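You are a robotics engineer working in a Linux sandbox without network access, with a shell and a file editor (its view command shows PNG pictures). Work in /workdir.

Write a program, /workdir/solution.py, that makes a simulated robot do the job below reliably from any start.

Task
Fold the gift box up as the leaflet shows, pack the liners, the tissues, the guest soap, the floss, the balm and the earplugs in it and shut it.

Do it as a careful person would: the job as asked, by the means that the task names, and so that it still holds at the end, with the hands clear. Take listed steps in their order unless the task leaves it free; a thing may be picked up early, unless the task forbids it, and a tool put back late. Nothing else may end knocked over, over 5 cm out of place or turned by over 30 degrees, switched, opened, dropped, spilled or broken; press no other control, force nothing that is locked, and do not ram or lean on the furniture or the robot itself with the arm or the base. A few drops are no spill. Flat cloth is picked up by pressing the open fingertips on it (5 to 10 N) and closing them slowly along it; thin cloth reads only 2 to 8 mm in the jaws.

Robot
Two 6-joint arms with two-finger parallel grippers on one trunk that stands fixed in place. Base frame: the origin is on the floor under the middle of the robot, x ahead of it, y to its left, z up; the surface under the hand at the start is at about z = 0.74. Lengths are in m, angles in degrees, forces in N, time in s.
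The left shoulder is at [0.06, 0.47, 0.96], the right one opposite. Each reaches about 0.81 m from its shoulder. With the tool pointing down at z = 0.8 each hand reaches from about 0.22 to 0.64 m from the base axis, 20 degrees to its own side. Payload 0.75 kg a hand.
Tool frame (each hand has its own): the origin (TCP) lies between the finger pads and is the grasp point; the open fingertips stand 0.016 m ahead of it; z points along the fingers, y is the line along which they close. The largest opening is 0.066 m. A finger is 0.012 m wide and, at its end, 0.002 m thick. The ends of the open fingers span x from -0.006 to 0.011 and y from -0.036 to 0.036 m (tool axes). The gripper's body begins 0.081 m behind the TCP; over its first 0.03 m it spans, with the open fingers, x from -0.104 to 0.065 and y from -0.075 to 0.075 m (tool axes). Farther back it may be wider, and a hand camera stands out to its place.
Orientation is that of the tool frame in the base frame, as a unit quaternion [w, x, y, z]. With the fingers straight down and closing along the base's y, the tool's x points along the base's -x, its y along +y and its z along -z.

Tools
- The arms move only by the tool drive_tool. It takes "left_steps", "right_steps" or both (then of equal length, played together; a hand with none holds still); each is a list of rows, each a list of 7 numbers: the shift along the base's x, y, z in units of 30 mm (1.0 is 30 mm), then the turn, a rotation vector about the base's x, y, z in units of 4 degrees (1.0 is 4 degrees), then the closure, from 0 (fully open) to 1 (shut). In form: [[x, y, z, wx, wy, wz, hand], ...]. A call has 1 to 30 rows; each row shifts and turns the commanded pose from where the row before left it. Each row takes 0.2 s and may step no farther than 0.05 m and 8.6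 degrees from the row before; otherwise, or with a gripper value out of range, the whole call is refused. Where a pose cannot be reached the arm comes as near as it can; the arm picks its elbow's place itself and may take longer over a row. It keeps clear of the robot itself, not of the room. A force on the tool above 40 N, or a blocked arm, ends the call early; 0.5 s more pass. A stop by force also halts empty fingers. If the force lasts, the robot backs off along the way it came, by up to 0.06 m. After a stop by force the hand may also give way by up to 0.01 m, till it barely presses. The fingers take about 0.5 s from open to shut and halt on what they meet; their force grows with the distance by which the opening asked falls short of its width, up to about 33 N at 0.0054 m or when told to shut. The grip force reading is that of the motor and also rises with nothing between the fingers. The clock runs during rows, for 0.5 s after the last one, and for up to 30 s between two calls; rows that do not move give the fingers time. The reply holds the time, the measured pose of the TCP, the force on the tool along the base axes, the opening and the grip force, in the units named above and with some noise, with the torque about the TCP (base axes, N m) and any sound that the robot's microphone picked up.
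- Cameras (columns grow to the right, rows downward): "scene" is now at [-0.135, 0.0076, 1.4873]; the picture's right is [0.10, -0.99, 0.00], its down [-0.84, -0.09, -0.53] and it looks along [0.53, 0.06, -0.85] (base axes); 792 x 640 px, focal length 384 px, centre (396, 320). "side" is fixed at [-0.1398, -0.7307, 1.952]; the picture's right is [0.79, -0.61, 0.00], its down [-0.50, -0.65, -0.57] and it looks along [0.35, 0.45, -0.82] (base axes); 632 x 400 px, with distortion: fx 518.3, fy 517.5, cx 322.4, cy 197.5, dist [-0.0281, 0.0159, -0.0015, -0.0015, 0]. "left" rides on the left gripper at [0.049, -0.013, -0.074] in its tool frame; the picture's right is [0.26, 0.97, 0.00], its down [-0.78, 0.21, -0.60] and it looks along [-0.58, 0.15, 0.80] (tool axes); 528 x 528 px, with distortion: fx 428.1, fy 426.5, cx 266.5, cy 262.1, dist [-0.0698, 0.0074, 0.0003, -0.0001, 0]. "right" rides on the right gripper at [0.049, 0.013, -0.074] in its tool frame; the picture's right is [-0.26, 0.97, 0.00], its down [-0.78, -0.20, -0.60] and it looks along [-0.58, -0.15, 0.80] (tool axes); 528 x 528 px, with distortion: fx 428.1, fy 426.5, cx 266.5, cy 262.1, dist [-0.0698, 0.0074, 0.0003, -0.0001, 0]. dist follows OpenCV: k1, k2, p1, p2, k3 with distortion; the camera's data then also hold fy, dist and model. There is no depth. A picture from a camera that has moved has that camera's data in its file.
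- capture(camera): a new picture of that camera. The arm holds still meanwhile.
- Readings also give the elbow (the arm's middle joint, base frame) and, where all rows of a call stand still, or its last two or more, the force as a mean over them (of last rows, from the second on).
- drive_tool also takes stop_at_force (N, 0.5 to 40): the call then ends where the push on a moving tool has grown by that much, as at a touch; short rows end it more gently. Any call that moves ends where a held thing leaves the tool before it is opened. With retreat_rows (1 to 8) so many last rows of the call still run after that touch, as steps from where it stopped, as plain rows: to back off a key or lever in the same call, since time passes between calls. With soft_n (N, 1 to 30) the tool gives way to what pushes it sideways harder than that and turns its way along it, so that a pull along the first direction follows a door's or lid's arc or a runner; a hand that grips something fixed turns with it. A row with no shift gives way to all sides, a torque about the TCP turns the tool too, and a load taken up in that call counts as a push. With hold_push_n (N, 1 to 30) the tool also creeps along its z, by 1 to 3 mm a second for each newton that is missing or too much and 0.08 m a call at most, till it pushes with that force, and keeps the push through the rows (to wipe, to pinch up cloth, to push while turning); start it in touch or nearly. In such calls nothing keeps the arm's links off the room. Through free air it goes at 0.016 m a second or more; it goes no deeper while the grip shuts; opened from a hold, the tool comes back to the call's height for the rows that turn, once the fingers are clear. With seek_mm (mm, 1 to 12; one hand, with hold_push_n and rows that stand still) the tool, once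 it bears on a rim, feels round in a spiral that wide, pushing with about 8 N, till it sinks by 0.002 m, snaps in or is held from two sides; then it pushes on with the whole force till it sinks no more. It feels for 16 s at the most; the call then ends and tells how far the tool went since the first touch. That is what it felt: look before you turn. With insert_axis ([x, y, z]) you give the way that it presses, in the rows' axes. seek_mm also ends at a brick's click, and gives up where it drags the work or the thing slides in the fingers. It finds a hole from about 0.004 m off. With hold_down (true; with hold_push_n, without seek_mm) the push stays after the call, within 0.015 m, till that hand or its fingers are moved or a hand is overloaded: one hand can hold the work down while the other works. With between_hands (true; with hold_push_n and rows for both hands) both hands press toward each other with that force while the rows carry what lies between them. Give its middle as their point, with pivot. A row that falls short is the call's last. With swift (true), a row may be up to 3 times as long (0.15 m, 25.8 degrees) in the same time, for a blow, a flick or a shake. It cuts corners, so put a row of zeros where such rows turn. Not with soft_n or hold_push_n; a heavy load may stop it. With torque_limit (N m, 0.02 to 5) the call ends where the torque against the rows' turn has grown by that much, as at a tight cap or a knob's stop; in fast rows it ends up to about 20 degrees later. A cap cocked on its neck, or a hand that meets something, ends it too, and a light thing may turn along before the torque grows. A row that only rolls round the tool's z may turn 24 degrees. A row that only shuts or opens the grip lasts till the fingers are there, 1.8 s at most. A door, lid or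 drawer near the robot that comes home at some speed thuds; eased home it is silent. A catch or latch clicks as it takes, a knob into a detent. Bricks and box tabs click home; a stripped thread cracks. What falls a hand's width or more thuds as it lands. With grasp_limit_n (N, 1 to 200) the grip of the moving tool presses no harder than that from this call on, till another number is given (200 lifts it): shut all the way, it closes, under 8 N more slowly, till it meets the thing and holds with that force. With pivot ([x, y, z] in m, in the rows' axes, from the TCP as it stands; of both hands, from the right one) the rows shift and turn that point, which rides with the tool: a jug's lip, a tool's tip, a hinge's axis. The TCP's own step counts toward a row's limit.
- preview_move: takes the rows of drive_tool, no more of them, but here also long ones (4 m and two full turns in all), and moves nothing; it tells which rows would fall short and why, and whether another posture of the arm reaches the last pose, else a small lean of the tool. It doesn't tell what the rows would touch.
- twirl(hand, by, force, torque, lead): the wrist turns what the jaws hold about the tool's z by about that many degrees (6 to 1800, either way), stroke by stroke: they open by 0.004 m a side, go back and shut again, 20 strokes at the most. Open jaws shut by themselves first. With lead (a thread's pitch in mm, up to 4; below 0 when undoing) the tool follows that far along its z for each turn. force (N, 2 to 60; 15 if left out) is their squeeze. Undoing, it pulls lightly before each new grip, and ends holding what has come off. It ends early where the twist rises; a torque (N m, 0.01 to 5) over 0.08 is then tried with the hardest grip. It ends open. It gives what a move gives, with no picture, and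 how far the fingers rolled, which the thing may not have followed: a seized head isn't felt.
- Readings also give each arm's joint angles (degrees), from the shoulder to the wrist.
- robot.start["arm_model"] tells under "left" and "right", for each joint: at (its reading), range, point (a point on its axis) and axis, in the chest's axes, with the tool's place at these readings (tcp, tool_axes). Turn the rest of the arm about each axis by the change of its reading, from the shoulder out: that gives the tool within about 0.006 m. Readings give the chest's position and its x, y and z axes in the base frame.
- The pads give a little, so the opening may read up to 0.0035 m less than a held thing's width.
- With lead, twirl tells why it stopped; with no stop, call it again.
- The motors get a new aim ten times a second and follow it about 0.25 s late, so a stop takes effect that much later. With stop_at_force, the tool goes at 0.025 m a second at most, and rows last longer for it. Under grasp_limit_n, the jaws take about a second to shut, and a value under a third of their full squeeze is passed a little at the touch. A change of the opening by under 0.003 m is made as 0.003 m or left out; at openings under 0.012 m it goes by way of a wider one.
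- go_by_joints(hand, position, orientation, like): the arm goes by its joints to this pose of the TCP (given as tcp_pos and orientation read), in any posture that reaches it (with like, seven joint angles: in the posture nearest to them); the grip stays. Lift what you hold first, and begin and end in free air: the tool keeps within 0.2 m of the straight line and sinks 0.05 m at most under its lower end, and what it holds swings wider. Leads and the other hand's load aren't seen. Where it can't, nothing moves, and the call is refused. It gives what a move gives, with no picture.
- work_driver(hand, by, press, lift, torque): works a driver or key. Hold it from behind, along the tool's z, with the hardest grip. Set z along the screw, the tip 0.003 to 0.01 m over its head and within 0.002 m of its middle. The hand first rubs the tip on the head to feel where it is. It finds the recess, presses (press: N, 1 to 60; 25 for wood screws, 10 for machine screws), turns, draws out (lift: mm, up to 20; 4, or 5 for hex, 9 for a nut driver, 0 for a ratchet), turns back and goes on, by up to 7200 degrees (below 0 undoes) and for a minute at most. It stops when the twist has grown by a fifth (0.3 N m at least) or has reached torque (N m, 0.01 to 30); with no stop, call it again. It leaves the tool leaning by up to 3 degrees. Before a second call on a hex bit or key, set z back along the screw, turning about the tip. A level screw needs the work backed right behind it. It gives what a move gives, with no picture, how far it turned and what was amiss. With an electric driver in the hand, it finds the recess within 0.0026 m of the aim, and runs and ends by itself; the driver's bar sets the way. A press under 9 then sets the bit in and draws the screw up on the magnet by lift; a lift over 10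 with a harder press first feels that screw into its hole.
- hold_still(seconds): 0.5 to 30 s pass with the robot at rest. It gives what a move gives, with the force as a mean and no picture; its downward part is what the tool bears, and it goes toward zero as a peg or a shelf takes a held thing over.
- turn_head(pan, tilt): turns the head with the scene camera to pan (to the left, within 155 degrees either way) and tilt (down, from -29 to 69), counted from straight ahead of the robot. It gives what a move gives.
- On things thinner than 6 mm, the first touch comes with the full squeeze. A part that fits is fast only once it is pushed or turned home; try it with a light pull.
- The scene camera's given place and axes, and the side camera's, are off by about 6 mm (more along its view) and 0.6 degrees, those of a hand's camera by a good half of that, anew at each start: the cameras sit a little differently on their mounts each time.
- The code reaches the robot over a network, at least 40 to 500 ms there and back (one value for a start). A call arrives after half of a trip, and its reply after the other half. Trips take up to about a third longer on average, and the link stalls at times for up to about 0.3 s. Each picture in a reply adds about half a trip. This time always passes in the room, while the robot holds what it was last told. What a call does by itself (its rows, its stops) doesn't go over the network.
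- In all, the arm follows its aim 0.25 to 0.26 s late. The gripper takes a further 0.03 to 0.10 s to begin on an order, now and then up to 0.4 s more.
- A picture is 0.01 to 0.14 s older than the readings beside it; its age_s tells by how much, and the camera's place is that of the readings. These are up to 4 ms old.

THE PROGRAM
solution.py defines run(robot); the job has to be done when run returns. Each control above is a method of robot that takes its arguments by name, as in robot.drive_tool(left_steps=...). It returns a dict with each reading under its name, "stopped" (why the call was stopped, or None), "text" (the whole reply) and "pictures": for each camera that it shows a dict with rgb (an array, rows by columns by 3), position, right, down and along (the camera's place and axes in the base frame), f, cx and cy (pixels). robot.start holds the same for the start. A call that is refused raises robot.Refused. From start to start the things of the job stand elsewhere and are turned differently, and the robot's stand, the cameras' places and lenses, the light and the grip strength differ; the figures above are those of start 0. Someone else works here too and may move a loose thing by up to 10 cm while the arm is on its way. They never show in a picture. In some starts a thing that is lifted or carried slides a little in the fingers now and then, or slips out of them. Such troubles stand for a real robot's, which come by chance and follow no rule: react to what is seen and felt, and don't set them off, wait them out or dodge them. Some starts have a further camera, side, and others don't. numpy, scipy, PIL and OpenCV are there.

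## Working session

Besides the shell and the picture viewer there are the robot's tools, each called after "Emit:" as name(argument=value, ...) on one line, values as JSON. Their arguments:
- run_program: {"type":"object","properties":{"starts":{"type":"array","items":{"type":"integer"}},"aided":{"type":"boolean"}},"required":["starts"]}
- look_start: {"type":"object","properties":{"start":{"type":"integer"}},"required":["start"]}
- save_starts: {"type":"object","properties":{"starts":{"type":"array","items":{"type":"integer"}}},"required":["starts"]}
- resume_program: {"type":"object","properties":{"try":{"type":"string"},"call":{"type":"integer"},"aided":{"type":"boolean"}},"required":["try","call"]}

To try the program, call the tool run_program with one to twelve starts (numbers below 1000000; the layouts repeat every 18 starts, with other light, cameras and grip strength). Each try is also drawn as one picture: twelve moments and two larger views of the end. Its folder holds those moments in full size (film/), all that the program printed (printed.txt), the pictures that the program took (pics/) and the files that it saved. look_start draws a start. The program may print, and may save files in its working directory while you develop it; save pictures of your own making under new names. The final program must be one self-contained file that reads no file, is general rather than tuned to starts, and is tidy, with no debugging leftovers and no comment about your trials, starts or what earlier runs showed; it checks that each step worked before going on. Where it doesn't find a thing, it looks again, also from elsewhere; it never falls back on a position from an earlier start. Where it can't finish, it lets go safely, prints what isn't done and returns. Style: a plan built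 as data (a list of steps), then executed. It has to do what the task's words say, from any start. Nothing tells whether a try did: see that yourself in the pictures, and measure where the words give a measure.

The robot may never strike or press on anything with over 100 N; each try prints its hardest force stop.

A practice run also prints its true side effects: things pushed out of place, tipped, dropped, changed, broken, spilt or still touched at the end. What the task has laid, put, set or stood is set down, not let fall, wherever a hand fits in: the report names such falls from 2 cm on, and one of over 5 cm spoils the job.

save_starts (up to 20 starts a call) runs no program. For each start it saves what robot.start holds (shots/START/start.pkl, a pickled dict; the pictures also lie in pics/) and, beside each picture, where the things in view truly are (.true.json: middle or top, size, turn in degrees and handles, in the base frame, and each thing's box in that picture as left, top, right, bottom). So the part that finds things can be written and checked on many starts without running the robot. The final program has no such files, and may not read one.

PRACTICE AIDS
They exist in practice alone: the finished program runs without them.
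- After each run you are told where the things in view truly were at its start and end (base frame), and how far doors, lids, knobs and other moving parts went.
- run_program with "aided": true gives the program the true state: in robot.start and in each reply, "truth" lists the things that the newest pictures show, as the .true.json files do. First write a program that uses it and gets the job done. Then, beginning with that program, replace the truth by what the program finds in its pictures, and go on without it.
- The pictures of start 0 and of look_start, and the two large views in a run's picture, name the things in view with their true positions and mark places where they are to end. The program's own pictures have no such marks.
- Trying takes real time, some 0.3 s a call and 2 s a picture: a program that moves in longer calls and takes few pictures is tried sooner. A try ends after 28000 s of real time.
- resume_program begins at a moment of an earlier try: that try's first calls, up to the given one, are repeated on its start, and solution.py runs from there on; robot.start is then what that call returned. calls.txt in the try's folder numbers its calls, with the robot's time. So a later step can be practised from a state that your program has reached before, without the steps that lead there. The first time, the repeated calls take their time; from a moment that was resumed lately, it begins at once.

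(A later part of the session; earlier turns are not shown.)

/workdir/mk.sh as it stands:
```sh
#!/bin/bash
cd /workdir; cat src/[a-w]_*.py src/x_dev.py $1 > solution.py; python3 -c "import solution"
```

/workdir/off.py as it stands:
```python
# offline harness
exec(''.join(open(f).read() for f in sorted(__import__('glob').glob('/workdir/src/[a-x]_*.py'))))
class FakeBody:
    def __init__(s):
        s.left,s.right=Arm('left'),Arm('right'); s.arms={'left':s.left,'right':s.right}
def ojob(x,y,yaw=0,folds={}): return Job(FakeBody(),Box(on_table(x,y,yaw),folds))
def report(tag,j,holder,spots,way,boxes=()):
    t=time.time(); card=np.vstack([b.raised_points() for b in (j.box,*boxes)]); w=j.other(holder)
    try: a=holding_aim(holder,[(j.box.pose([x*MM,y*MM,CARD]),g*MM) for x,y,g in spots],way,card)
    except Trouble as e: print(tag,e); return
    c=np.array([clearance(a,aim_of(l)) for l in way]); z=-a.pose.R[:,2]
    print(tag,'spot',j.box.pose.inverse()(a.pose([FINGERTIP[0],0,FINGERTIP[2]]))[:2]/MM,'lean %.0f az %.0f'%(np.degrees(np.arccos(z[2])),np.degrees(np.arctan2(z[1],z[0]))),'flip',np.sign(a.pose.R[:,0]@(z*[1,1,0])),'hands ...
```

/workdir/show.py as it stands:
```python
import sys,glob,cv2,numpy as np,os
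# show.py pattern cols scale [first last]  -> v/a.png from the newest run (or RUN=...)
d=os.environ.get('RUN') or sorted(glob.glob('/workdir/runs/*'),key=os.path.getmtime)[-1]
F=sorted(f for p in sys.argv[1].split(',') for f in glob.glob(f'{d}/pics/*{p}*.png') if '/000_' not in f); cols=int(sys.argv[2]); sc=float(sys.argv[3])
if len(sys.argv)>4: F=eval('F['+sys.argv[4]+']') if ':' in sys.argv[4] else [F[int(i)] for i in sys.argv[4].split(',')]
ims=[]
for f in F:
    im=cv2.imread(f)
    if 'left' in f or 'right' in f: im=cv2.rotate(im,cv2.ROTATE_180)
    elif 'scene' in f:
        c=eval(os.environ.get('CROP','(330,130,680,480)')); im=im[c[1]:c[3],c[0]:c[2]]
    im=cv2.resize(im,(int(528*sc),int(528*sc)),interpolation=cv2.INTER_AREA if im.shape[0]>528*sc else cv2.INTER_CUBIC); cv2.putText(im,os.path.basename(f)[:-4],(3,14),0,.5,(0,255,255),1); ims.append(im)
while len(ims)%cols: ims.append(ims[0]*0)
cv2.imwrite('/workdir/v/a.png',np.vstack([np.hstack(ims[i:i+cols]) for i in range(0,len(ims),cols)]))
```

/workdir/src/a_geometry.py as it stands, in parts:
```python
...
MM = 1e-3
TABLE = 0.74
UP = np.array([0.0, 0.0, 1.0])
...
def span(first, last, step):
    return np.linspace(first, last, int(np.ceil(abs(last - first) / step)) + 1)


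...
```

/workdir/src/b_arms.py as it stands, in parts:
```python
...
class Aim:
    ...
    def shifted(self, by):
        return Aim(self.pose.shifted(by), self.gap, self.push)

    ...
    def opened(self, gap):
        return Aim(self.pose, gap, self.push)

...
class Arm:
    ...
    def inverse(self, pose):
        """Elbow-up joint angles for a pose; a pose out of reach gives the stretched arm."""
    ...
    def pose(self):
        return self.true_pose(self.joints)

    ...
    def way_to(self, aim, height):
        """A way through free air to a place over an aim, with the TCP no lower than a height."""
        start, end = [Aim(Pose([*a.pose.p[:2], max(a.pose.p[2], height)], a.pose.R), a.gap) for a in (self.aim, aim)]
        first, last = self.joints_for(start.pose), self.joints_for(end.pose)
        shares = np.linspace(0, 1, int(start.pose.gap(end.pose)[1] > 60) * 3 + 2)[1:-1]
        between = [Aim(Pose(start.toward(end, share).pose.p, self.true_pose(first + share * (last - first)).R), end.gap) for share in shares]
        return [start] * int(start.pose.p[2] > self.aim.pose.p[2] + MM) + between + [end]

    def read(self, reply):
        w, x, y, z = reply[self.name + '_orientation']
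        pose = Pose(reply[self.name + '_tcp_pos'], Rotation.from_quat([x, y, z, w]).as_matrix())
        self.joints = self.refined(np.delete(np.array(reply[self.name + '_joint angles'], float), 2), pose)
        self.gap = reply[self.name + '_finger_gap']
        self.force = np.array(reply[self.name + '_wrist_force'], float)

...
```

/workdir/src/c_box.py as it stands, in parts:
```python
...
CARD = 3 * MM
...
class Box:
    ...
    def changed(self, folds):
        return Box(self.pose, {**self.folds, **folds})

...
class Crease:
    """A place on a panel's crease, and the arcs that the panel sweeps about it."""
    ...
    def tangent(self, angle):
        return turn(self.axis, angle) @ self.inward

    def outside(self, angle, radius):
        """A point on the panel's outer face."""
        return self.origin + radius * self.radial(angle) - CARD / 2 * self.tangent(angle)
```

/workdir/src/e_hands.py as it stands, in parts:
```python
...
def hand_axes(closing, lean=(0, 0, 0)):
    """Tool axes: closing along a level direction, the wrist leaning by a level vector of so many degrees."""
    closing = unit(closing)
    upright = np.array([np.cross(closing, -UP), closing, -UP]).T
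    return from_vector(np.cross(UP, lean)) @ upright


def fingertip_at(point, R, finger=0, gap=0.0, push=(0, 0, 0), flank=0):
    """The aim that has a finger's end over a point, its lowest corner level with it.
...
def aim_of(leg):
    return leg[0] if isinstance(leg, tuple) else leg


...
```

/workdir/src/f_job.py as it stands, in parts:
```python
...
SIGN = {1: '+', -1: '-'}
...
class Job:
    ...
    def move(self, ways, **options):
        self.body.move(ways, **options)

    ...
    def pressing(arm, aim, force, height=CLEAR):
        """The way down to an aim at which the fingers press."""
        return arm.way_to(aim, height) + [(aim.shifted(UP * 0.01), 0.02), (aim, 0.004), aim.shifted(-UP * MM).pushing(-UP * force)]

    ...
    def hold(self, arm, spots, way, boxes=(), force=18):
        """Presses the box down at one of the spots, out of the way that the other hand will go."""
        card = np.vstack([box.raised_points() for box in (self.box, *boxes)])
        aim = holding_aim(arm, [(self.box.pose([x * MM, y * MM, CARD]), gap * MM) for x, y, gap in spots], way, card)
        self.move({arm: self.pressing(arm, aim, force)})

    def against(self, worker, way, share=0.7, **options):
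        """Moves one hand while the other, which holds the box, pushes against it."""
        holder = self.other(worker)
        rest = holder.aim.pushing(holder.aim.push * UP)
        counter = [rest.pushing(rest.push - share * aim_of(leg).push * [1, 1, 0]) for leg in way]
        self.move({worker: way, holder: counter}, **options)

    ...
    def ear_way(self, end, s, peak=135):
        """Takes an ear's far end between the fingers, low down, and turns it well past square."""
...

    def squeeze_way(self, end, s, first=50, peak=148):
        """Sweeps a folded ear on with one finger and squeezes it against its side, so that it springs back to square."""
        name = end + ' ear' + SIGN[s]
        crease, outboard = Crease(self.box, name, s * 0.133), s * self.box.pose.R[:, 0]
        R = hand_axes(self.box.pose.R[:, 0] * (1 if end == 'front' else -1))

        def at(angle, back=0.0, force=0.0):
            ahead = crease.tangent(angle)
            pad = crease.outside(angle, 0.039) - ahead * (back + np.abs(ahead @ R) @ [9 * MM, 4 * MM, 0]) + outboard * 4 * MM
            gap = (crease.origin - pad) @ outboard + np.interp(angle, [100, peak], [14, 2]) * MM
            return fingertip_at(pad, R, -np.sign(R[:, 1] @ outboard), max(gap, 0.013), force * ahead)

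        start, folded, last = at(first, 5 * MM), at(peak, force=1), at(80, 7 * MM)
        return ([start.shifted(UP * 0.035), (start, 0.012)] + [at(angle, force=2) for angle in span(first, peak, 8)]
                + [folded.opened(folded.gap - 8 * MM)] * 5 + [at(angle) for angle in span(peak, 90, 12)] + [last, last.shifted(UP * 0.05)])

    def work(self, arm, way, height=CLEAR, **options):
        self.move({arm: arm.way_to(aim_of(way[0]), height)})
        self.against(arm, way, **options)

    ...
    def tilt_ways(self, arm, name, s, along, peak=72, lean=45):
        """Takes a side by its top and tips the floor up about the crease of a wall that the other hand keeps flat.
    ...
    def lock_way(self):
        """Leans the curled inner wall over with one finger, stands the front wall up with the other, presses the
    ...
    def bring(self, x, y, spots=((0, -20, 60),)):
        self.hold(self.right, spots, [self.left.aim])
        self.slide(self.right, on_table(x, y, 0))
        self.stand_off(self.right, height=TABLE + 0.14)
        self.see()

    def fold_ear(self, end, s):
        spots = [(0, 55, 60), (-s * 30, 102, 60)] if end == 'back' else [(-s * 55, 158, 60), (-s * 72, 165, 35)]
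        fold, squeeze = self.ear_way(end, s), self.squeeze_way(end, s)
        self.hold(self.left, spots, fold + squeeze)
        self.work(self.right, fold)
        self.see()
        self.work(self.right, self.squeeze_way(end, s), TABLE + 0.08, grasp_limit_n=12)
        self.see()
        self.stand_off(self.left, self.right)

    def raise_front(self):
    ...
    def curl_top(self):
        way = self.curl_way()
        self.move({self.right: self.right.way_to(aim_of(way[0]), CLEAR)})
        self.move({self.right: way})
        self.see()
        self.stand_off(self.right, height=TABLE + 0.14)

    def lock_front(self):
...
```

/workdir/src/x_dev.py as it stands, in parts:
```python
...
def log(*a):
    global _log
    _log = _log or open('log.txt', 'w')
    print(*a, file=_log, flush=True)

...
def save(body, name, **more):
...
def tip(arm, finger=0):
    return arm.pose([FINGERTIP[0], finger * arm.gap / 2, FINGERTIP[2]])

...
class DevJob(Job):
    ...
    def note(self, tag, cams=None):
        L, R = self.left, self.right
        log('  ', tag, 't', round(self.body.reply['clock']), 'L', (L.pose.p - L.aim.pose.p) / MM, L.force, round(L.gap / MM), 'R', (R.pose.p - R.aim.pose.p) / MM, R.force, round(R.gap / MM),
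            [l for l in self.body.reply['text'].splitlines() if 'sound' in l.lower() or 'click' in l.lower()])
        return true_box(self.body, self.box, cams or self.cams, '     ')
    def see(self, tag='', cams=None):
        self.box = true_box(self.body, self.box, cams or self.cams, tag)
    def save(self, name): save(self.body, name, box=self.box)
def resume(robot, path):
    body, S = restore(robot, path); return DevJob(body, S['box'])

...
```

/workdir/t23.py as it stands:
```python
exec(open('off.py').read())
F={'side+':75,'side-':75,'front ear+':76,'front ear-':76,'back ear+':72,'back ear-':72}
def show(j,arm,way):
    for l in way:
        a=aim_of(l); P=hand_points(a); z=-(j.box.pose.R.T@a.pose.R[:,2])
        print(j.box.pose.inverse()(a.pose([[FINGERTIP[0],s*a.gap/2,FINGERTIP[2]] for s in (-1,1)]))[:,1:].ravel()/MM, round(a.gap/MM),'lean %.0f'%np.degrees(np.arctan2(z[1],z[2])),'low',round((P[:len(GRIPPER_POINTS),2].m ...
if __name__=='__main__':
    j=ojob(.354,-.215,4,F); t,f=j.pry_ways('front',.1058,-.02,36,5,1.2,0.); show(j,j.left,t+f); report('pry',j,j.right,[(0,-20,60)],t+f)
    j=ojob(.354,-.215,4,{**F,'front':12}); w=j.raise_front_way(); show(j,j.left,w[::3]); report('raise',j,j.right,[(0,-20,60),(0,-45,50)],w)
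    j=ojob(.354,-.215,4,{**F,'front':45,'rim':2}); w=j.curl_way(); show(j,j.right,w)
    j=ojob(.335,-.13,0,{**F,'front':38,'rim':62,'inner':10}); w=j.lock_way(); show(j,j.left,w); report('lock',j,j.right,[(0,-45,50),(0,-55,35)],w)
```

Emit:
resume_program(try="040_start16", call=224, aided=true)

```text
start 16: the program ran to its end; ended at 817 s after 50 calls; force stops 0; side effects: none; picture: runs/064_start16/film.png
truly, at the start (base frame, m): gift box middle [0.339, -0.138, 0.741], turned -178.0 degrees; liners middle [0.446, 0.136, 0.757], turned -178.0 degrees; gift box inside top [0.339, -0.139, 0.743], turned -178.0 degrees; tissues middle [0.365, 0.212, 0.757], turned -174.0 degrees; guest soap middle [0.444, 0.214, 0.754], turned 178.0 degrees; floss middle [0.29, 0.132, 0.752], turned 87.0 degrees; balm middle [0.368, 0.134, 0.753], turned 102.0 degrees; earplugs middle [0.288, 0.21, 0.756], turned -176.0 degrees; gift box front wall middle [0.336, -0.036, 0.741], turned to -0.0 degrees (shut 90.0, open 0.0); gift box wall top middle [0.336, -0.008, 0.741], turned to -0.0 degrees (shut 90.0, open 0.0); gift box inner wall middle [0.335, 0.02, 0.741], turned to -0.0 degrees (shut 90.0, open 0.0); gift box left front ear middle [0.463, -0.032, 0.741], turned to -0.0 degrees (shut 90.0, open 0.0); goods tray middle [0.367, 0.173, 0.746], turned 92.0 degrees; gift box right front ear middle [0.21, -0.039, 0.741], turned to -0.0 degrees (shut 90.0, open 0.0); gift box left side middle [0.466, -0.134, 0.741], turned to 0.0 degrees (shut 90.0, open 0.0); gift box right side middle [0.213, -0.141, 0.741], turned to 0.0 degrees (shut 90.0, open 0.0)
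truly, at the end (base frame, m): gift box middle [0.354, -0.208, 0.742], turned -179.0 degrees; liners middle [0.446, 0.136, 0.757], turned -178.0 degrees; gift box inside top [0.354, -0.209, 0.743], turned -179.0 degrees; tissues middle [0.365, 0.212, 0.757], turned -174.0 degrees; guest soap middle [0.444, 0.214, 0.754], turned 178.0 degrees; floss middle [0.29, 0.132, 0.752], turned 87.0 degrees; balm middle [0.368, 0.134, 0.753], turned 102.0 degrees; earplugs middle [0.288, 0.21, 0.756], turned -176.0 degrees; gift box lid flap middle [0.359, -0.498, 0.742], turned to 0.3 degrees (shut 90.0, open 0.0); goods tray middle [0.367, 0.173, 0.746], turned 92.0 degrees; gift box lid middle [0.357, -0.406, 0.741], turned to 0.1 degrees (shut 90.0, open 0.0); gift box right lid wing middle [0.241, -0.411, 0.742], turned to 0.2 degrees (shut 90.0, open 0.0); gift box left lid wing middle [0.473, -0.407, 0.742], turned to 0.3 degrees (shut 90.0, open 0.0); gift box back wall middle [0.355, -0.309, 0.742], turned to -0.1 degrees (shut 90.0, open 0.0); gift box right back ear middle [0.276, -0.291, 0.77], turned to 71.0 degrees (shut 90.0, open 0.0); gift box left back ear middle [0.437, -0.286, 0.773], turned to 77.1 degrees (shut 90.0, open 0.0)
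truly, parts that move: gift box front wall turns from 90 (shut) to 0 (open) degrees: -0 at the start, -0.4 to 0.1 on the way, 0 at the end; gift box wall top turns from 90 (shut) to 0 (open) degrees: -0 at the start, -0.4 to 0.5 on the way, -0 at the end; gift box inner wall turns from 90 (shut) to 0 (open) degrees: -0 at the start, -0 to 0.5 on the way, 0 at the end; gift box left front ear turns from 90 (shut) to 0 (open) degrees: -0 at the start, -10.3 to 116.7 on the way, 81 at the end; gift box right front ear turns from 90 (shut) to 0 (open) degrees: -0 at the start, -11.6 to 129.4 on the way, 73.5 at the end; gift box left side turns from 90 (shut) to 0 (open) degrees: 0 at the start, 0 to 86.9 on the way, 74.5 at the end; gift box right side turns from 90 (shut) to 0 (open) degrees: 0 at the start, 0 to 85.9 on the way, 80.9 at the end; gift box lid flap turns from 90 (shut) to 0 (open) degrees: 0.2 at the start, 0.2 to 0.3 on the way, 0.3 at the end
```

```bash
cd /workdir; ./lg
```

```text
begin call 225 box [ 358.  -216.7] 0.6 tilt 0 {'back ear-': -11.7, 'back ear+': -10.5}
 call 231 box [ 358.8 -218. ] 0.6 tilt 0 {'back ear+': 69.2, 'front ear-': -11.6, 'side+': 81.8, 'side-': 85.9}
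 call 235 box [ 358.9 -218. ] 0.5 tilt 0 {'back ear+': 77.3, 'front ear-': -11.6, 'side-': 85.9, 'front ear+': -10.3, 'side+': 74.5}
 call 243 box [ 357. -215.] 0.5 tilt 0 {'back ear-': 60.3, 'front ear+': -10.3, 'side-': 83.6, 'side+': 74.5, 'front ear-': -11.5}
 call 247 box [ 357. -215.] 0.5 tilt 0 {'back ear-': 71.1, 'front ear+': -10.3, 'side+': 74.5, 'side-': 81.7, 'front ear-': -11.5}
 call 254 box [ 354.7 -213.9] 0.3 tilt 0 {'front ear+': 74.1, 'front ear-': -11.5, 'side+': 80.4, 'side-': 81.7, 'back ear+': 77.2}
 call 258 box [ 355. -214.] 0.5 tilt 0 {'front ear-': -11.5, 'front ear+': 81.2, 'side+': 74.5, 'side-': 81.7, 'back ear+': 77.2}
   CLOSE hands/deck [44  6] at [10  1] of 30
 call 266 box [ 354.2 -211.1] 0.1 tilt 0 {'front ear-': 69.0, 'front ear+': 81.0, 'side-': 82.9, 'side+': 74.5, 'back ear-': 71.1}
 call 271 box [ 356. -212.] 0.7 tilt 0 {'front ear-': 73.5, 'front ear+': 81.0, 'side-': 80.9, 'side+': 74.5, 'back ear-': 71.0}
all call 274 box [ 353.8 -207.4] 1.0 tilt 0 {'back ear-': 71.0, 'back ear+': 77.1}
saved ears at call 274
```

```bash
cd /workdir; cat > exp.py <<'E'
def run(robot):
    j=resume(robot,'040_start16/sides'); L,R=j.left,j.right
    j.cams=('scene',); j.see('begin')
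    w=j.ear_way('back',1); j.hold(L,[(0,55,60)],w); j.work(R,w); j.see(); j.save('one')
    w=j.squeeze_way('back',1)
    j.move({R:R.way_to(aim_of(w[0]),TABLE+.08)})
    for a,b in ((0,2),(2,8),(8,12),(12,16),(16,21),(20,21)):
        j.against(R,w[a:b]*(1 if b-a>1 else 10),grasp_limit_n=12); j.note('%d'%b,('scene','right')); log('   tips',[j.box.pose.inverse()(tip(R,f))/MM for f in (-1,1)], R.aim.gap)
E
./mk.sh exp.py
```

```text
(no output)
```

Emit:
resume_program(try="040_start16", call=224, aided=true)

```text
start 16: the program ran to its end; ended at 683 s after 26 calls; force stops 0; side effects: care box is still touched; care box front is still touched; care box left side is still touched; care box left back ear is still touched; picture: runs/065_start16/film.png
truly, at the start (base frame, m): gift box middle [0.339, -0.138, 0.741], turned -178.0 degrees; liners middle [0.446, 0.136, 0.757], turned -178.0 degrees; gift box inside top [0.339, -0.139, 0.743], turned -178.0 degrees; tissues middle [0.365, 0.212, 0.757], turned -174.0 degrees; guest soap middle [0.444, 0.214, 0.754], turned 178.0 degrees; floss middle [0.29, 0.132, 0.752], turned 87.0 degrees; balm middle [0.368, 0.134, 0.753], turned 102.0 degrees; earplugs middle [0.288, 0.21, 0.756], turned -176.0 degrees; gift box front wall middle [0.336, -0.036, 0.741], turned to -0.0 degrees (shut 90.0, open 0.0); gift box wall top middle [0.336, -0.008, 0.741], turned to -0.0 degrees (shut 90.0, open 0.0); gift box inner wall middle [0.335, 0.02, 0.741], turned to -0.0 degrees (shut 90.0, open 0.0); gift box left front ear middle [0.463, -0.032, 0.741], turned to -0.0 degrees (shut 90.0, open 0.0); goods tray middle [0.367, 0.173, 0.746], turned 92.0 degrees; gift box right front ear middle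 [0.21, -0.039, 0.741], turned to -0.0 degrees (shut 90.0, open 0.0); gift box left side middle [0.466, -0.134, 0.741], turned to 0.0 degrees (shut 90.0, open 0.0); gift box right side middle [0.213, -0.141, 0.741], turned to 0.0 degrees (shut 90.0, open 0.0)
truly, at the end (base frame, m): gift box middle [0.359, -0.218, 0.741], turned -179.0 degrees; liners middle [0.446, 0.136, 0.757], turned -178.0 degrees; gift box inside top [0.359, -0.22, 0.743], turned -179.0 degrees; tissues middle [0.365, 0.212, 0.757], turned -174.0 degrees; guest soap middle [0.444, 0.214, 0.754], turned 178.0 degrees; floss middle [0.29, 0.132, 0.752], turned 87.0 degrees; balm middle [0.368, 0.134, 0.753], turned 102.0 degrees; earplugs middle [0.288, 0.21, 0.756], turned -176.0 degrees; gift box left back ear middle [0.454, -0.264, 0.768], turned to 157.9 degrees (shut 90.0, open 0.0); gift box front wall middle [0.358, -0.116, 0.741], turned to 0.0 degrees (shut 90.0, open 0.0); gift box left side middle [0.464, -0.217, 0.766], turned to 81.2 degrees (shut 90.0, open 0.0); gift box wall top middle [0.357, -0.088, 0.742], turned to 0.4 degrees (shut 90.0, open 0.0); gift box inner wall middle [0.357, -0.06, 0.742], turned to 0.0 degrees (shut 90.0, open 0.0); gift box right front ear middle [0.249, -0.117, 0.766], turned to -11.5 degrees (shut 90.0, open 0.0); gift box right side middle [0.255, -0.219, 0.767], turned to 85.9 degrees (shut 90.0, open 0.0); gift box left front ear middle [0.468, -0.115, 0.765], turned to -10.3 degrees (shut 90.0, open 0.0)
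truly, parts that move: gift box front wall turns from 90 (shut) to 0 (open) degrees: -0 at the start, -0 to -0 on the way, 0 at the end; gift box wall top turns from 90 (shut) to 0 (open) degrees: -0 at the start, -0 to 0.5 on the way, 0.4 at the end; gift box inner wall turns from 90 (shut) to 0 (open) degrees: -0 at the start, -0 to -0 on the way, 0 at the end; gift box left front ear turns from 90 (shut) to 0 (open) degrees: -0 at the start, -10.3 to -0 on the way, -10.3 at the end; gift box right front ear turns from 90 (shut) to 0 (open) degrees: -0 at the start, -11.6 to -0 on the way, -11.5 at the end; gift box left side turns from 90 (shut) to 0 (open) degrees: 0 at the start, 0 to 86.9 on the way, 81.2 at the end; gift box right side turns from 90 (shut) to 0 (open) degrees: 0 at the start, 0 to 85.9 on the way, 85.9 at the end; gift box lid flap turns from 90 (shut) to 0 (open) degrees: 0.2 at the start, 0.2 to 0.2 on the way, 0.2 at the end
```

```bash
cd /workdir; ./lg; python3 show.py right 3 0.6
```

```text
begin call 225 box [ 358.  -216.7] 0.6 tilt 0 {'back ear-': -11.7, 'back ear+': -10.5}
 call 231 box [ 358.8 -218. ] 0.6 tilt 0 {'back ear+': 69.0, 'front ear-': -11.6, 'side+': 81.9, 'side-': 85.9}
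saved one at call 231
   2 t 671 L [-2.2 -1.  -1.1] [-1.6  1.  20.1] 60 R [1.4 1.9 2.5] [1.6 1.6 4.7] 31 []
      call 235 box [ 358.8 -218. ] 0.6 tilt 0 {'back ear+': 69.0, 'front ear-': -11.6, 'side+': 81.9, 'side-': 85.9}
   tips [array([ 122.1, -108.8,   37.9]), array([  91.1, -108.7,   38. ])] 0.029433929985862122
   8 t 673 L [-2.2 -1.  -1. ] [-2.8  8.1 17.8] 60 R [0.4 2.6 3.1] [-11.2  -5.3   0.8] 48 []
      call 238 box [ 358.8 -218. ] 0.6 tilt 0 {'back ear+': 85.8, 'side+': 81.7, 'front ear-': -11.6, 'side-': 85.9}
   tips [array([120.2, -83.1,  41.2]), array([ 72.2, -83.1,  41.3])] 0.04815496901364518
   12 t 675 L [-2.3 -1.1 -1. ] [-2.4 11.9 19.2] 60 R [0.6 1.8 1.9] [-8.1 -6.4  2.3] 45 []
      call 241 box [ 358.8 -218. ] 0.6 tilt 0 {'back ear+': 115.9, 'side+': 81.4, 'front ear-': -11.6, 'side-': 85.9}
   tips [array([116.2, -63.5,  40.3]), array([ 71.2, -63.5,  40.2])] 0.044907509425205494
   16 t 677 L [-2.3 -1.1 -1.3] [-6.8 17.5 20.7] 60 R [3.4 0.8 3.1] [-10.5  -6.6   1.1] 26 []
      call 244 box [ 358.8 -218. ] 0.6 tilt 0 {'back ear+': 146.9, 'side+': 76.7, 'front ear-': -11.6, 'side-': 85.9, 'front ear+': -10.3}
   tips [array([111.3, -44.8,  39.9]), array([ 85.1, -44.9,  39.8])] 0.026543906278001933
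   21 t 679 L [-2.2 -1.2 -1.3] [-3.3  9.2 20.1] 59 R [3.8 1.6 3.4] [ 0.1 -1.3  3. ] 18 []
      call 247 box [ 358.7 -218. ] 0.6 tilt 0 {'back ear+': 157.8, 'side+': 81.2, 'front ear-': -11.5, 'side-': 85.9, 'front ear+': -10.3}
   tips [array([107.4, -43.9,  40.1]), array([ 89.7, -44. ,  40.1])] 0.018543906278001933
   21 t 682 L [-2.2 -1.3 -1.3] [-3.5  8.4 19.7] 59 R [3.7 1.7 3.1] [-0.9 -0.7  3.5] 18 []
      call 250 box [ 358.7 -218. ] 0.6 tilt 0 {'back ear+': 157.9, 'side+': 81.2, 'front ear-': -11.5, 'side-': 85.9, 'front ear+': -10.3}
   tips [array([107.3, -43.8,  39.8]), array([ 89.6, -43.8,  39.8])] 0.018543906278001933
```

View /workdir/v/a.png

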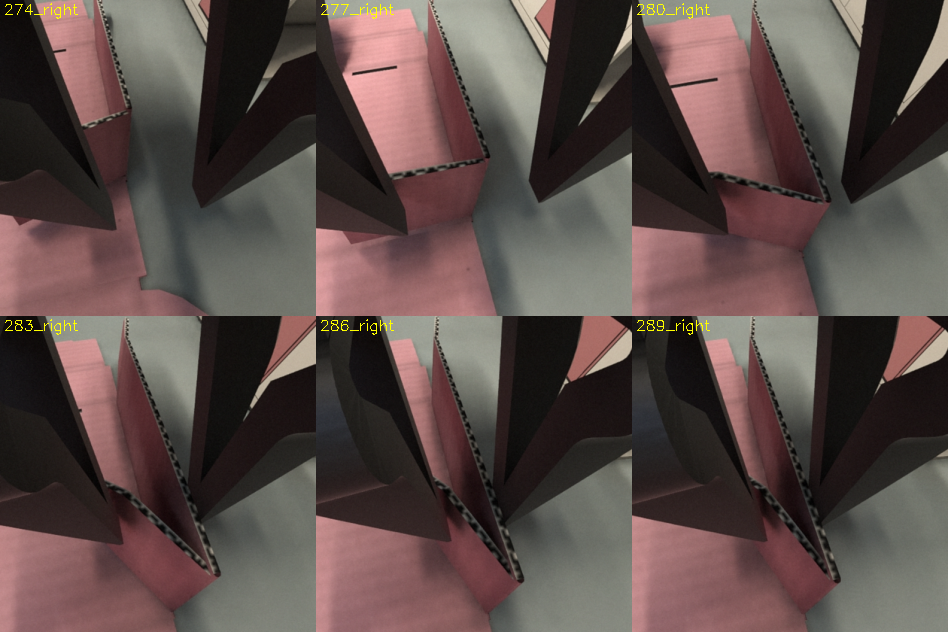

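```bash
cd /workdir; python3 - <<'E'
s=open('src/f_job.py').read()
i=s.index("    def squeeze_way"); k=s.index("    def work(")
s=s[:i]+'''    def squeeze_way(self, end, s, first=50):
        """Sweeps a folded ear on with one finger and squeezes it flat against its side, so that it springs back to square."""
        outboard = s * self.box.pose.R[:, 0]
        R = hand_axes(self.box.pose.R[:, 0] * (1 if end == 'front' else -1))

        def at(angle, back=0.0, force=0.0):
            box = self.box.changed({'side' + SIGN[s]: np.interp(angle, [70, 150], [84, 95])})
            crease = Crease(box, end + ' ear' + SIGN[s], s * 0.131)
            ahead = crease.tangent(angle)
            pad = crease.outside(angle, 0.039) - ahead * (back + np.abs(ahead @ R) @ [9 * MM, 4 * MM, 0]) + outboard * 4 * MM
            gap = (crease.origin - pad) @ outboard + np.interp(angle, [70, 120], [12, 2]) * MM
            return fingertip_at(pad, R, -np.sign(R[:, 1] @ outboard), max(gap, 0.013), force * ahead * abs(ahead @ R[:, 0]))

        start, last = at(first, 5 * MM), at(80, 7 * MM)
        return ([start.shifted(UP * 0.035), (start, 0.012)] + [at(angle, force=3) for angle in span(first, 165, 9)]
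                + [at(175).opened(0)] * 5 + [at(angle) for angle in span(160, 90, 12)] + [last, last.shifted(UP * 0.05)])

'''+s[k:]
s=s.replace("""        self.work(self.right, fold)
        self.see()
        self.work(self.right, self.squeeze_way(end, s), TABLE + 0.08, grasp_limit_n=12)
""","""        self.work(self.right, fold)
        self.work(self.right, squeeze, TABLE + 0.08, grasp_limit_n=15)
""")
open('src/f_job.py','w').write(s)
E
cat > exp.py <<'E'
def run(robot):
    j=resume(robot,'040_start16/sides'); L,R=j.left,j.right
    j.cams=('scene',); j.see('begin')
    for end in ('back','front'):
        for s in (1,-1): j.fold_ear(end,s)
    j.see('all'); j.save('ears')
E
./mk.sh exp.py
```

```text
(no output)
```

Emit:
resume_program(try="040_start16", call=224, aided=true)

```text
start 16: the program crashed; ended at 717 s after 19 calls; force stops 1, the hardest at 40 N; side effects: care box right back ear is still touched; picture: runs/066_start16/film.png
truly, at the start (base frame, m): gift box middle [0.339, -0.138, 0.741], turned -178.0 degrees; liners middle [0.446, 0.136, 0.757], turned -178.0 degrees; gift box inside top [0.339, -0.139, 0.743], turned -178.0 degrees; tissues middle [0.365, 0.212, 0.757], turned -174.0 degrees; guest soap middle [0.444, 0.214, 0.754], turned 178.0 degrees; floss middle [0.29, 0.132, 0.752], turned 87.0 degrees; balm middle [0.368, 0.134, 0.753], turned 102.0 degrees; earplugs middle [0.288, 0.21, 0.756], turned -176.0 degrees; gift box front wall middle [0.336, -0.036, 0.741], turned to -0.0 degrees (shut 90.0, open 0.0); gift box wall top middle [0.336, -0.008, 0.741], turned to -0.0 degrees (shut 90.0, open 0.0); gift box inner wall middle [0.335, 0.02, 0.741], turned to -0.0 degrees (shut 90.0, open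 0.0); gift box left front ear middle [0.463, -0.032, 0.741], turned to -0.0 degrees (shut 90.0, open 0.0); goods tray middle [0.367, 0.173, 0.746], turned 92.0 degrees; gift box right front ear middle [0.21, -0.039, 0.741], turned to -0.0 degrees (shut 90.0, open 0.0); gift box left side middle [0.466, -0.134, 0.741], turned to 0.0 degrees (shut 90.0, open 0.0); gift box right side middle [0.213, -0.141, 0.741], turned to 0.0 degrees (shut 90.0, open 0.0)
truly, at the end (base frame, m): gift box middle [0.361, -0.21, 0.742], turned 177.0 degrees; liners middle [0.446, 0.136, 0.757], turned -178.0 degrees; gift box inside top [0.361, -0.212, 0.743], turned 177.0 degrees; tissues middle [0.365, 0.212, 0.757], turned -174.0 degrees; guest soap middle [0.444, 0.214, 0.754], turned 178.0 degrees; floss middle [0.29, 0.132, 0.752], turned 87.0 degrees; balm middle [0.368, 0.134, 0.753], turned 102.0 degrees; earplugs middle [0.288, 0.21, 0.756], turned -176.0 degrees; gift box right back ear middle [0.284, -0.277, 0.766], turned to 93.9 degrees (shut 90.0, open 0.0); gift box front wall middle [0.366, -0.108, 0.741], turned to -0.0 degrees (shut 90.0, open 0.0); gift box wall top middle [0.368, -0.08, 0.742], turned to 0.4 degrees (shut 90.0, open 0.0); gift box inner wall middle [0.369, -0.052, 0.742], turned to 0.0 degrees (shut 90.0, open 0.0); gift box left front ear middle [0.477, -0.114, 0.765], turned to -10.3 degrees (shut 90.0, open 0.0); gift box right side middle [0.26, -0.205, 0.767], turned to 90.8 degrees (shut 90.0, open 0.0); gift box back wall middle [0.355, -0.312, 0.742], turned to 0.1 degrees (shut 90.0, open 0.0); gift box left side middle [0.466, -0.216, 0.766], turned to 81.2 degrees (shut 90.0, open 0.0)
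truly, parts that move: gift box front wall turns from 90 (shut) to 0 (open) degrees: -0 at the start, -0 to 0.1 on the way, -0 at the end; gift box wall top turns from 90 (shut) to 0 (open) degrees: -0 at the start, -0 to 0.5 on the way, 0.4 at the end; gift box inner wall turns from 90 (shut) to 0 (open) degrees: -0 at the start, -0 to -0 on the way, 0 at the end; gift box left front ear turns from 90 (shut) to 0 (open) degrees: -0 at the start, -10.3 to -0 on the way, -10.3 at the end; gift box right front ear turns from 90 (shut) to 0 (open) degrees: -0 at the start, -11.6 to -0 on the way, -11.5 at the end; gift box left side turns from 90 (shut) to 0 (open) degrees: 0 at the start, 0 to 86.9 on the way, 81.2 at the end; gift box right side turns from 90 (shut) to 0 (open) degrees: 0 at the start, 0 to 90.8 on the way, 90.8 at the end; gift box lid flap turns from 90 (shut) to 0 (open) degrees: 0.2 at the start, 0.2 to 0.2 on the way, 0.2 at the end
Traceback (most recent call last):
  File "solution.py", line 1248, in run
    for s in (1,-1): j.fold_ear(end,s)
                     ~~~~~~~~~~^^^^^^^
  File "solution.py", line 1060, in fold_ear
    self.work(self.right, squeeze, TABLE + 0.08, grasp_limit_n=15)
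    ~~~~~~~~~^^^^^^^^^^^^^^^^^^^^^^^^^^^^^^^^^^^^^^^^^^^^^^^^^^^^^
  File "solution.py", line 874, in work
    self.against(arm, way, **options)
    ~~~~~~~~~~~~^^^^^^^^^^^^^^^^^^^^^
  File "solution.py", line 810, in against
    self.move({worker: way, holder: counter}, **options)
    ~~~~~~~~~^^^^^^^^^^^^^^^^^^^^^^^^^^^^^^^^^^^^^^^^^^^
  File "solution.py", line 1226, in move
    try: self.body.move(ways, **o)
         ~~~~~~~~~~~~~~^^^^^^^^^^^
  File "solution.py", line 325, in move
    stages = self.play(stages, options)
  File "solution.py", line 344, in play
    raise Trouble('an arm was stopped: ' + why)
<run_path>.Trouble: an arm was stopped: stopped in row 16 (right hand): the force on the tool passed its limit at 40 N (the readings are from after the stop); the commanded pose is now the measured one
```

```bash
cd /workdir; ./lg
```

```text
begin call 225 box [ 358.  -216.7] 0.6 tilt 0 {'back ear-': -11.7, 'back ear+': -10.5}
 call 234 box [ 358.9 -218. ] 0.7 tilt 0 {'back ear+': 88.4, 'front ear-': -11.6, 'side-': 85.9, 'side+': 81.2, 'front ear+': -10.3}
   #243 drive_tool: stopped in row 16 (right hand): the force on the tool passed its limit at 40 N (the readings are from after the stop); the commanded pose is now the measured one
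   STOP stopped in row 16 (right hand): the force on the tool passed its limit at 40 N (the readings are from after the stop); the commanded pose is now the m
```

```bash
cd /workdir; python3 - <<'E'
s=open('src/f_job.py').read()
s=s.replace("np.interp(angle, [70, 120], [12, 2]) * MM","np.interp(angle, [105, 135], [22, 3]) * MM")
s=s.replace("""        start, last = at(first, 5 * MM), at(80, 7 * MM)
        return ([start.shifted(UP * 0.035), (start, 0.012)] + [at(angle, force=3) for angle in span(first, 165, 9)]
                + [at(175).opened(0)] * 5 + [at(angle) for angle in span(160, 90, 12)] + [last, last.shifted(UP * 0.05)])""",
"""        start, last = at(first, 5 * MM), at(85, 5 * MM)
        return ([start.shifted(UP * 0.035), (start, 0.012)] + [at(angle, force=3) for angle in span(first, 165, 9)]
                + [at(175).opened(0)] * 5 + [at(angle) for angle in span(160, 95, 13)] + [last, last.shifted(UP * 0.05)])""")
open('src/f_job.py','w').write(s)
E
cat > exp.py <<'E'
def run(robot):
    j=resume(robot,'040_start16/sides'); L,R=j.left,j.right
    j.cams=('scene',); j.see('begin')
    for end in ('back','front'):
        for s in (1,-1): j.fold_ear(end,s)
    j.see('all'); j.save('ears')
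    j.raise_front(); j.save('tilt')
    j.curl_top(); j.save('curl')
    j.bring(.335,-.13,[(0,-45,50),(0,-55,35)]); j.save('C')
    j.lock_front(); j.save('locked')
    j.bring(.385,-.135); j.save('D')
E
./mk.sh exp.py
```

```text
(no output)
```

Emit:
resume_program(try="040_start16", call=224, aided=true)

```text
start 16: the program ran to its end; ended at 946 s after 89 calls; force stops 0; side effects: none; picture: runs/067_start16/film.png
truly, at the start (base frame, m): gift box middle [0.339, -0.138, 0.741], turned -178.0 degrees; liners middle [0.446, 0.136, 0.757], turned -178.0 degrees; gift box inside top [0.339, -0.139, 0.743], turned -178.0 degrees; tissues middle [0.365, 0.212, 0.757], turned -174.0 degrees; guest soap middle [0.444, 0.214, 0.754], turned 178.0 degrees; floss middle [0.29, 0.132, 0.752], turned 87.0 degrees; balm middle [0.368, 0.134, 0.753], turned 102.0 degrees; earplugs middle [0.288, 0.21, 0.756], turned -176.0 degrees; gift box front wall middle [0.336, -0.036, 0.741], turned to -0.0 degrees (shut 90.0, open 0.0); gift box wall top middle [0.336, -0.008, 0.741], turned to -0.0 degrees (shut 90.0, open 0.0); gift box inner wall middle [0.335, 0.02, 0.741], turned to -0.0 degrees (shut 90.0, open 0.0); gift box left front ear middle [0.463, -0.032, 0.741], turned to -0.0 degrees (shut 90.0, open 0.0); goods tray middle [0.367, 0.173, 0.746], turned 92.0 degrees; gift box right front ear middle [0.21, -0.039, 0.741], turned to -0.0 degrees (shut 90.0, open 0.0); gift box left side middle [0.466, -0.134, 0.741], turned to 0.0 degrees (shut 90.0, open 0.0); gift box right side middle [0.213, -0.141, 0.741], turned to 0.0 degrees (shut 90.0, open 0.0)
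truly, at the end (base frame, m): gift box middle [0.378, -0.135, 0.741], turned -178.0 degrees; liners middle [0.446, 0.136, 0.757], turned -178.0 degrees; gift box inside top [0.378, -0.136, 0.743], turned -178.0 degrees; tissues middle [0.365, 0.212, 0.757], turned -174.0 degrees; guest soap middle [0.444, 0.214, 0.754], turned 178.0 degrees; floss middle [0.29, 0.132, 0.752], turned 87.0 degrees; balm middle [0.368, 0.134, 0.753], turned 102.0 degrees; earplugs middle [0.288, 0.21, 0.756], turned -176.0 degrees; goods tray middle [0.367, 0.173, 0.746], turned 92.0 degrees; gift box lid flap middle [0.388, -0.425, 0.742], turned to -0.2 degrees (shut 90.0, open 0.0); gift box right lid wing middle [0.269, -0.34, 0.742], turned to 0.4 degrees (shut 90.0, open 0.0); gift box lid middle [0.385, -0.333, 0.742], turned to 0.0 degrees (shut 90.0, open 0.0); gift box wall top middle [0.374, -0.025, 0.782], turned to 56.3 degrees (shut 90.0, open 0.0); gift box left lid wing middle [0.501, -0.332, 0.742], turned to 0.3 degrees (shut 90.0, open 0.0); gift box inner wall middle [0.375, -0.045, 0.8], turned to 39.0 degrees (shut 90.0, open 0.0); gift box right back ear middle [0.305, -0.218, 0.768], turned to 74.8 degrees (shut 90.0, open 0.0)
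truly, parts that move: gift box front wall turns from 90 (shut) to 0 (open) degrees: -0 at the start, -0.2 to 88.8 on the way, 47 at the end; gift box wall top turns from 90 (shut) to 0 (open) degrees: -0 at the start, -0.4 to 106.5 on the way, 56.3 at the end; gift box inner wall turns from 90 (shut) to 0 (open) degrees: -0 at the start, -0 to 67 on the way, 39 at the end; gift box left front ear turns from 90 (shut) to 0 (open) degrees: -0 at the start, -10.3 to 112.7 on the way, 85.7 at the end; gift box right front ear turns from 90 (shut) to 0 (open) degrees: -0 at the start, -11.6 to 129.8 on the way, 85.6 at the end; gift box left side turns from 90 (shut) to 0 (open) degrees: 0 at the start, 0 to 89.7 on the way, 87.8 at the end; gift box right side turns from 90 (shut) to 0 (open) degrees: 0 at the start, 0 to 86.8 on the way, 86.5 at the end; gift box lid flap turns from 90 (shut) to 0 (open) degrees: 0.2 at the start, -0.3 to 0.2 on the way, -0.2 at the end
```

```bash
cd /workdir; ./lg
```

```text
begin call 225 box [ 358.  -216.7] 0.6 tilt 0 {'back ear-': -11.7, 'back ear+': -10.5}
 call 234 box [ 359. -218.] 0.6 tilt 0 {'back ear+': 86.1, 'front ear-': -11.6, 'side-': 85.9, 'side+': 79.1, 'front ear+': -10.3}
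 call 245 box [ 357.9 -215. ] 0.6 tilt 0 {'back ear-': 74.9, 'front ear+': -10.3, 'side-': 79.4, 'side+': 79.1}
 call 255 box [ 356.  -215.3] -0.1 tilt 0 {'front ear-': -11.5, 'front ear+': 86.1, 'side+': 78.7, 'side-': 79.4, 'back ear+': 86.0}
   CLOSE hands/deck [43  8] at [10  1] of 30
 call 267 box [ 356.2 -213.6] 0.3 tilt 0 {'front ear-': 85.6, 'front ear+': 85.9, 'side-': 73.7, 'side+': 78.7, 'back ear-': 74.8}
all call 270 box [ 353.9 -209.7] 0.6 tilt 0 {'back ear-': 74.8, 'back ear+': 85.9}
saved ears at call 270
   #274 drive_tool: the right upper arm leant on something, up to 19 N
 call 280 box [ 356.2 -209.1] 1.7 tilt 0 {'side+': 88.2, 'back ear+': 85.9, 'front ear+': 85.6, 'front': 30.9}
saved tilt at call 280
 call 284 box [ 355.8 -227.4] 2.2 tilt 0 {'inner': 1.0, 'rim': 56.1, 'front': 17.1, 'front ear-': 84.2, 'front ear+': 85.4, 'side-': 73.8, 'side+': 87.9}
saved curl at call 286
 call 292 box [ 338.6 -137. ] 2.0 tilt 0 {'inner': 1.0, 'rim': 55.1}
saved C at call 292
 call 307 box [ 338.  -137.3] 2.3 tilt 0 {'rim': 56.8, 'back ear-': 74.8}
saved locked at call 307
 call 313 box [ 378.1 -134.9] 2.0 tilt 0 {'rim': 56.3, 'inner': 39.0, 'back ear-': 74.8}
saved D at call 313
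```

```bash
cd /workdir; cat > exp.py <<'E'
def run(robot):
    j=resume(robot,'067_start16/C'); L,R=j.left,j.right
    j.cams=('scene',); j.see('begin')
    pose=j.box.pose
    j.move({R: j.pressing(R, fingertip_at(pose([0, -0.045, CARD]), hand_axes(pose.R[:, 0], -pose.R[:, 1] * 28), gap=0.04), 18)})
    w=j.lock_way(); j.see('held'); log(j.box.folds)
    j.move({L:L.way_to(aim_of(w[0]),TABLE+.11)}); j.save('C2')
    def n(t):
        j.note(t,('scene','left')); log('      tipA',j.box.pose.inverse()(tip(L,-1))/MM)
    j.against(L,w[:2]); n('start')
    j.against(L,w[2:8]); n('48')
    j.against(L,w[8:15]); n('84')
    j.against(L,w[15:20]); n('180')
    j.against(L,w[20:24]); n('208'); 
    j.against(L,w[24:28]); n('235')
E
./mk.sh exp.py; cat > t26.py <<'E'
exec(open('t23.py').read().split("if __name__")[0])
j=ojob(.354,-.21,0,{'side+':80,'side-':80})
a,b=j.tilt_ways(j.right,'front',1,-.01); show(j,j.right,a[1:23:3])
E
python3 t26.py
```

```text
[-10.   29.4 -10.   29.4] 40 lean -45 low 23 deck 201 True [ 13.5  37.4 106.2  67.4  48.2  50.7]
[-10.   29.4 -10.   29.4] 0 lean -45 low 23 deck 201 True [ 13.5  37.4 106.2  67.4  48.2  50.7]
[-7.4 36.5 -7.4 36.5] 0 lean -40 low 42 deck 201 True [ 15.7  35.  105.5  60.6  45.6  59.1]
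[ 4.  56.3  4.  56.3] 0 lean -26 low 98 deck 205 True [ 22.9  30.7 100.5  35.4  43.9  88.1]
[19.9 72.6 19.9 72.6] 0 lean -11 low 147 deck 213 True [ 30.6  31.4  91.   12.4  52.4 113.5]
[39.3 84.4 39.3 84.4] 0 lean 3 low 160 deck 220 True [ 37.9  37.1  77.1  -2.6  67.7 128.9]
[61.1 91.1 61.1 91.1] 0 lean 17 low 147 deck 218 True [ 44.   47.7  57.6 -12.5  87.1 136. ]
[76.3 92.4 76.3 92.4] 0 lean 27 low 134 deck 215 True [ 47.5  59.4  37.4 -18.4 103.2 136.4]
```

Emit:
resume_program(try="067_start16", call=292, aided=true)

```text
start 16: the program ran to its end; ended at 912 s after 22 calls; force stops 0; side effects: care box is still touched; care box inner is still touched; picture: runs/068_start16/film.png
truly, at the start (base frame, m): gift box middle [0.339, -0.138, 0.741], turned -178.0 degrees; liners middle [0.446, 0.136, 0.757], turned -178.0 degrees; gift box inside top [0.339, -0.139, 0.743], turned -178.0 degrees; tissues middle [0.365, 0.212, 0.757], turned -174.0 degrees; guest soap middle [0.444, 0.214, 0.754], turned 178.0 degrees; floss middle [0.29, 0.132, 0.752], turned 87.0 degrees; balm middle [0.368, 0.134, 0.753], turned 102.0 degrees; earplugs middle [0.288, 0.21, 0.756], turned -176.0 degrees; gift box front wall middle [0.336, -0.036, 0.741], turned to -0.0 degrees (shut 90.0, open 0.0); gift box wall top middle [0.336, -0.008, 0.741], turned to -0.0 degrees (shut 90.0, open 0.0); gift box inner wall middle [0.335, 0.02, 0.741], turned to -0.0 degrees (shut 90.0, open 0.0); gift box left front ear middle [0.463, -0.032, 0.741], turned to -0.0 degrees (shut 90.0, open 0.0); goods tray middle [0.367, 0.173, 0.746], turned 92.0 degrees; gift box right front ear middle [0.21, -0.039, 0.741], turned to -0.0 degrees (shut 90.0, open 0.0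); gift box left side middle [0.466, -0.134, 0.741], turned to 0.0 degrees (shut 90.0, open 0.0); gift box right side middle [0.213, -0.141, 0.741], turned to 0.0 degrees (shut 90.0, open 0.0)
truly, at the end (base frame, m): gift box middle [0.339, -0.137, 0.741], turned -178.0 degrees; liners middle [0.446, 0.136, 0.757], turned -178.0 degrees; gift box inside top [0.339, -0.139, 0.743], turned -178.0 degrees; tissues middle [0.365, 0.212, 0.757], turned -174.0 degrees; guest soap middle [0.444, 0.214, 0.754], turned 178.0 degrees; floss middle [0.29, 0.132, 0.752], turned 87.0 degrees; balm middle [0.368, 0.134, 0.753], turned 102.0 degrees; earplugs middle [0.288, 0.21, 0.756], turned -176.0 degrees; gift box inner wall middle [0.337, -0.082, 0.77], turned to 47.0 degrees (shut 90.0, open 0.0); gift box front wall middle [0.337, -0.061, 0.767], turned to 90.5 degrees (shut 90.0, open 0.0); gift box wall top middle [0.337, -0.065, 0.791], turned to 98.2 degrees (shut 90.0, open 0.0); gift box back wall middle [0.343, -0.239, 0.741], turned to 0.1 degrees (shut 90.0, open 0.0); gift box right front ear middle [0.265, -0.067, 0.766], turned to 91.6 degrees (shut 90.0, open 0.0); gift box left back ear middle [0.415, -0.21, 0.766], turned to 85.4 degrees (shut 90.0, open 0.0); gift box left front ear middle [0.409, -0.062, 0.766], turned to 91.2 degrees (shut 90.0, open 0.0); gift box right back ear middle [0.268, -0.22, 0.766], turned to 74.8 degrees (shut 90.0, open 0.0)
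truly, parts that move: gift box front wall turns from 90 (shut) to 0 (open) degrees: -0 at the start, -0.2 to 90.7 on the way, 90.5 at the end; gift box wall top turns from 90 (shut) to 0 (open) degrees: -0 at the start, -0.4 to 106.5 on the way, 98.2 at the end; gift box inner wall turns from 90 (shut) to 0 (open) degrees: -0 at the start, -0 to 47 on the way, 47 at the end; gift box left front ear turns from 90 (shut) to 0 (open) degrees: -0 at the start, -10.3 to 112.7 on the way, 91.2 at the end; gift box right front ear turns from 90 (shut) to 0 (open) degrees: -0 at the start, -11.6 to 129.8 on the way, 91.6 at the end; gift box left side turns from 90 (shut) to 0 (open) degrees: 0 at the start, 0 to 90.3 on the way, 90.3 at the end; gift box right side turns from 90 (shut) to 0 (open) degrees: 0 at the start, 0 to 91.6 on the way, 90.9 at the end; gift box lid flap turns from 90 (shut) to 0 (open) degrees: 0.2 at the start, -0.3 to 0.2 on the way, -0.2 at the end
```

```bash
cd /workdir; ./lg; python3 show.py left 3 0.6
```

```text
begin call 293 box [ 338.6 -137. ] 2.0 tilt 0 {'inner': 1.0, 'rim': 55.1}
held call 295 box [ 338.7 -136.8] 2.1 tilt 0 {'back ear+': 85.4, 'back ear-': 74.8, 'side+': 87.6, 'side-': 73.8, 'front ear+': 85.2, 'front': 20.8}
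{'floor': 0.0, 'front': 20.8, 'rim': 55.1, 'inner': 1.0, 'back': 0.0, 'lid': 0.0, 'flap': -0.2, 'side+': 87.6, 'front ear+': 85.2, 'back ear+': 85.4, 'wing+': 0.4, 'side-': 73.8, 'front ear-': 84.2, 'back ear-': 74.8, 'wing-': 0.4}
saved C2 at call 296
   start t 901 L [-2.4 -0.2  0. ] [-4.1  5.   5.8] 63 R [ 0.1 -2.3  0.9] [-0.2  1.4 12. ] 40 []
      call 299 box [ 338.7 -136.9] 2.0 tilt 0 {'inner': 1.0, 'rim': 55.1, 'back ear+': 85.4, 'front': 20.8, 'back ear-': 74.8, 'side+': 87.6, 'side-': 73.8}
      tipA [ -2.2 150.7  59.2]
   48 t 903 L [-1.   2.1 -2.5] [-5.1 10.4  5.5] 57 R [ 0.1 -2.3  0.8] [-2.3 -0.1 13.7] 40 []
      call 302 box [ 338.7 -136.8] 2.0 tilt 0 {'rim': 86.3, 'inner': 4.1, 'front': 56.4, 'back ear+': 85.4, 'front ear+': 85.8, 'back ear-': 74.8, 'front ear-': 84.1, 'side+': 87.2}
      tipA [-0.8 75.3 65.7]
   84 t 906 L [-2.5 -1.  -0.2] [-5.7 14.7  7.5] 60 R [ 0.1 -2.4  0.7] [-5.1 -3.9 15.6] 40 []
      call 305 box [ 338.8 -137.1] 2.1 tilt 0 {'rim': 54.3, 'inner': 1.4, 'front': 90.6, 'back ear+': 85.4, 'front ear+': 92.1, 'back ear-': 74.8, 'front ear-': 105.4, 'side+': 86.7}
      tipA [-2.7 40.2 79.1]
   180 t 908 L [-0.4  2.5 -6.2] [-5.4 13.2  3.5] 55 R [ 0.4 -2.4  0.7] [-4.3 -2.3 16.8] 40 []
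      call 308 box [ 338.9 -137.2] 1.8 tilt 0 {'rim': 88.3, 'inner': 6.6, 'front': 90.6, 'back ear+': 85.4, 'front ear+': 93.6, 'back ear-': 74.8, 'front ear-': 107.5}
      tipA [-0.2 30.5 48.7]
   208 t 910 L [0.2 0.3 5.7] [-8.  18.9 14.4] 50 R [ 0.5 -2.6  0.7] [-3.  -1.2 16.3] 40 []
      call 311 box [ 338.9 -137.2] 1.8 tilt 0 {'inner': 19.0, 'rim': 86.8, 'front': 90.7, 'back ear+': 85.4, 'front ear+': 95.2, 'back ear-': 74.8, 'front ear-': 103.5, 'side+': 89.4, 'side-': 91.6}
      tipA [ 0.3 30.3 40.7]
   235 t 912 L [-1.4  1.2 -5.4] [ 0.8 -4.6  4.8] 38 R [ 0.8 -2.7  0.6] [-1.7 -1.6 15.9] 40 []
      call 314 box [ 339.3 -137.3] 1.9 tilt 0 {'inner': 47.0, 'front': 90.5, 'rim': 98.2, 'front ear-': 91.7, 'back ear+': 85.4, 'front ear+': 91.3, 'back ear-': 74.8}
      tipA [-1.3 43.2 10.4]
```

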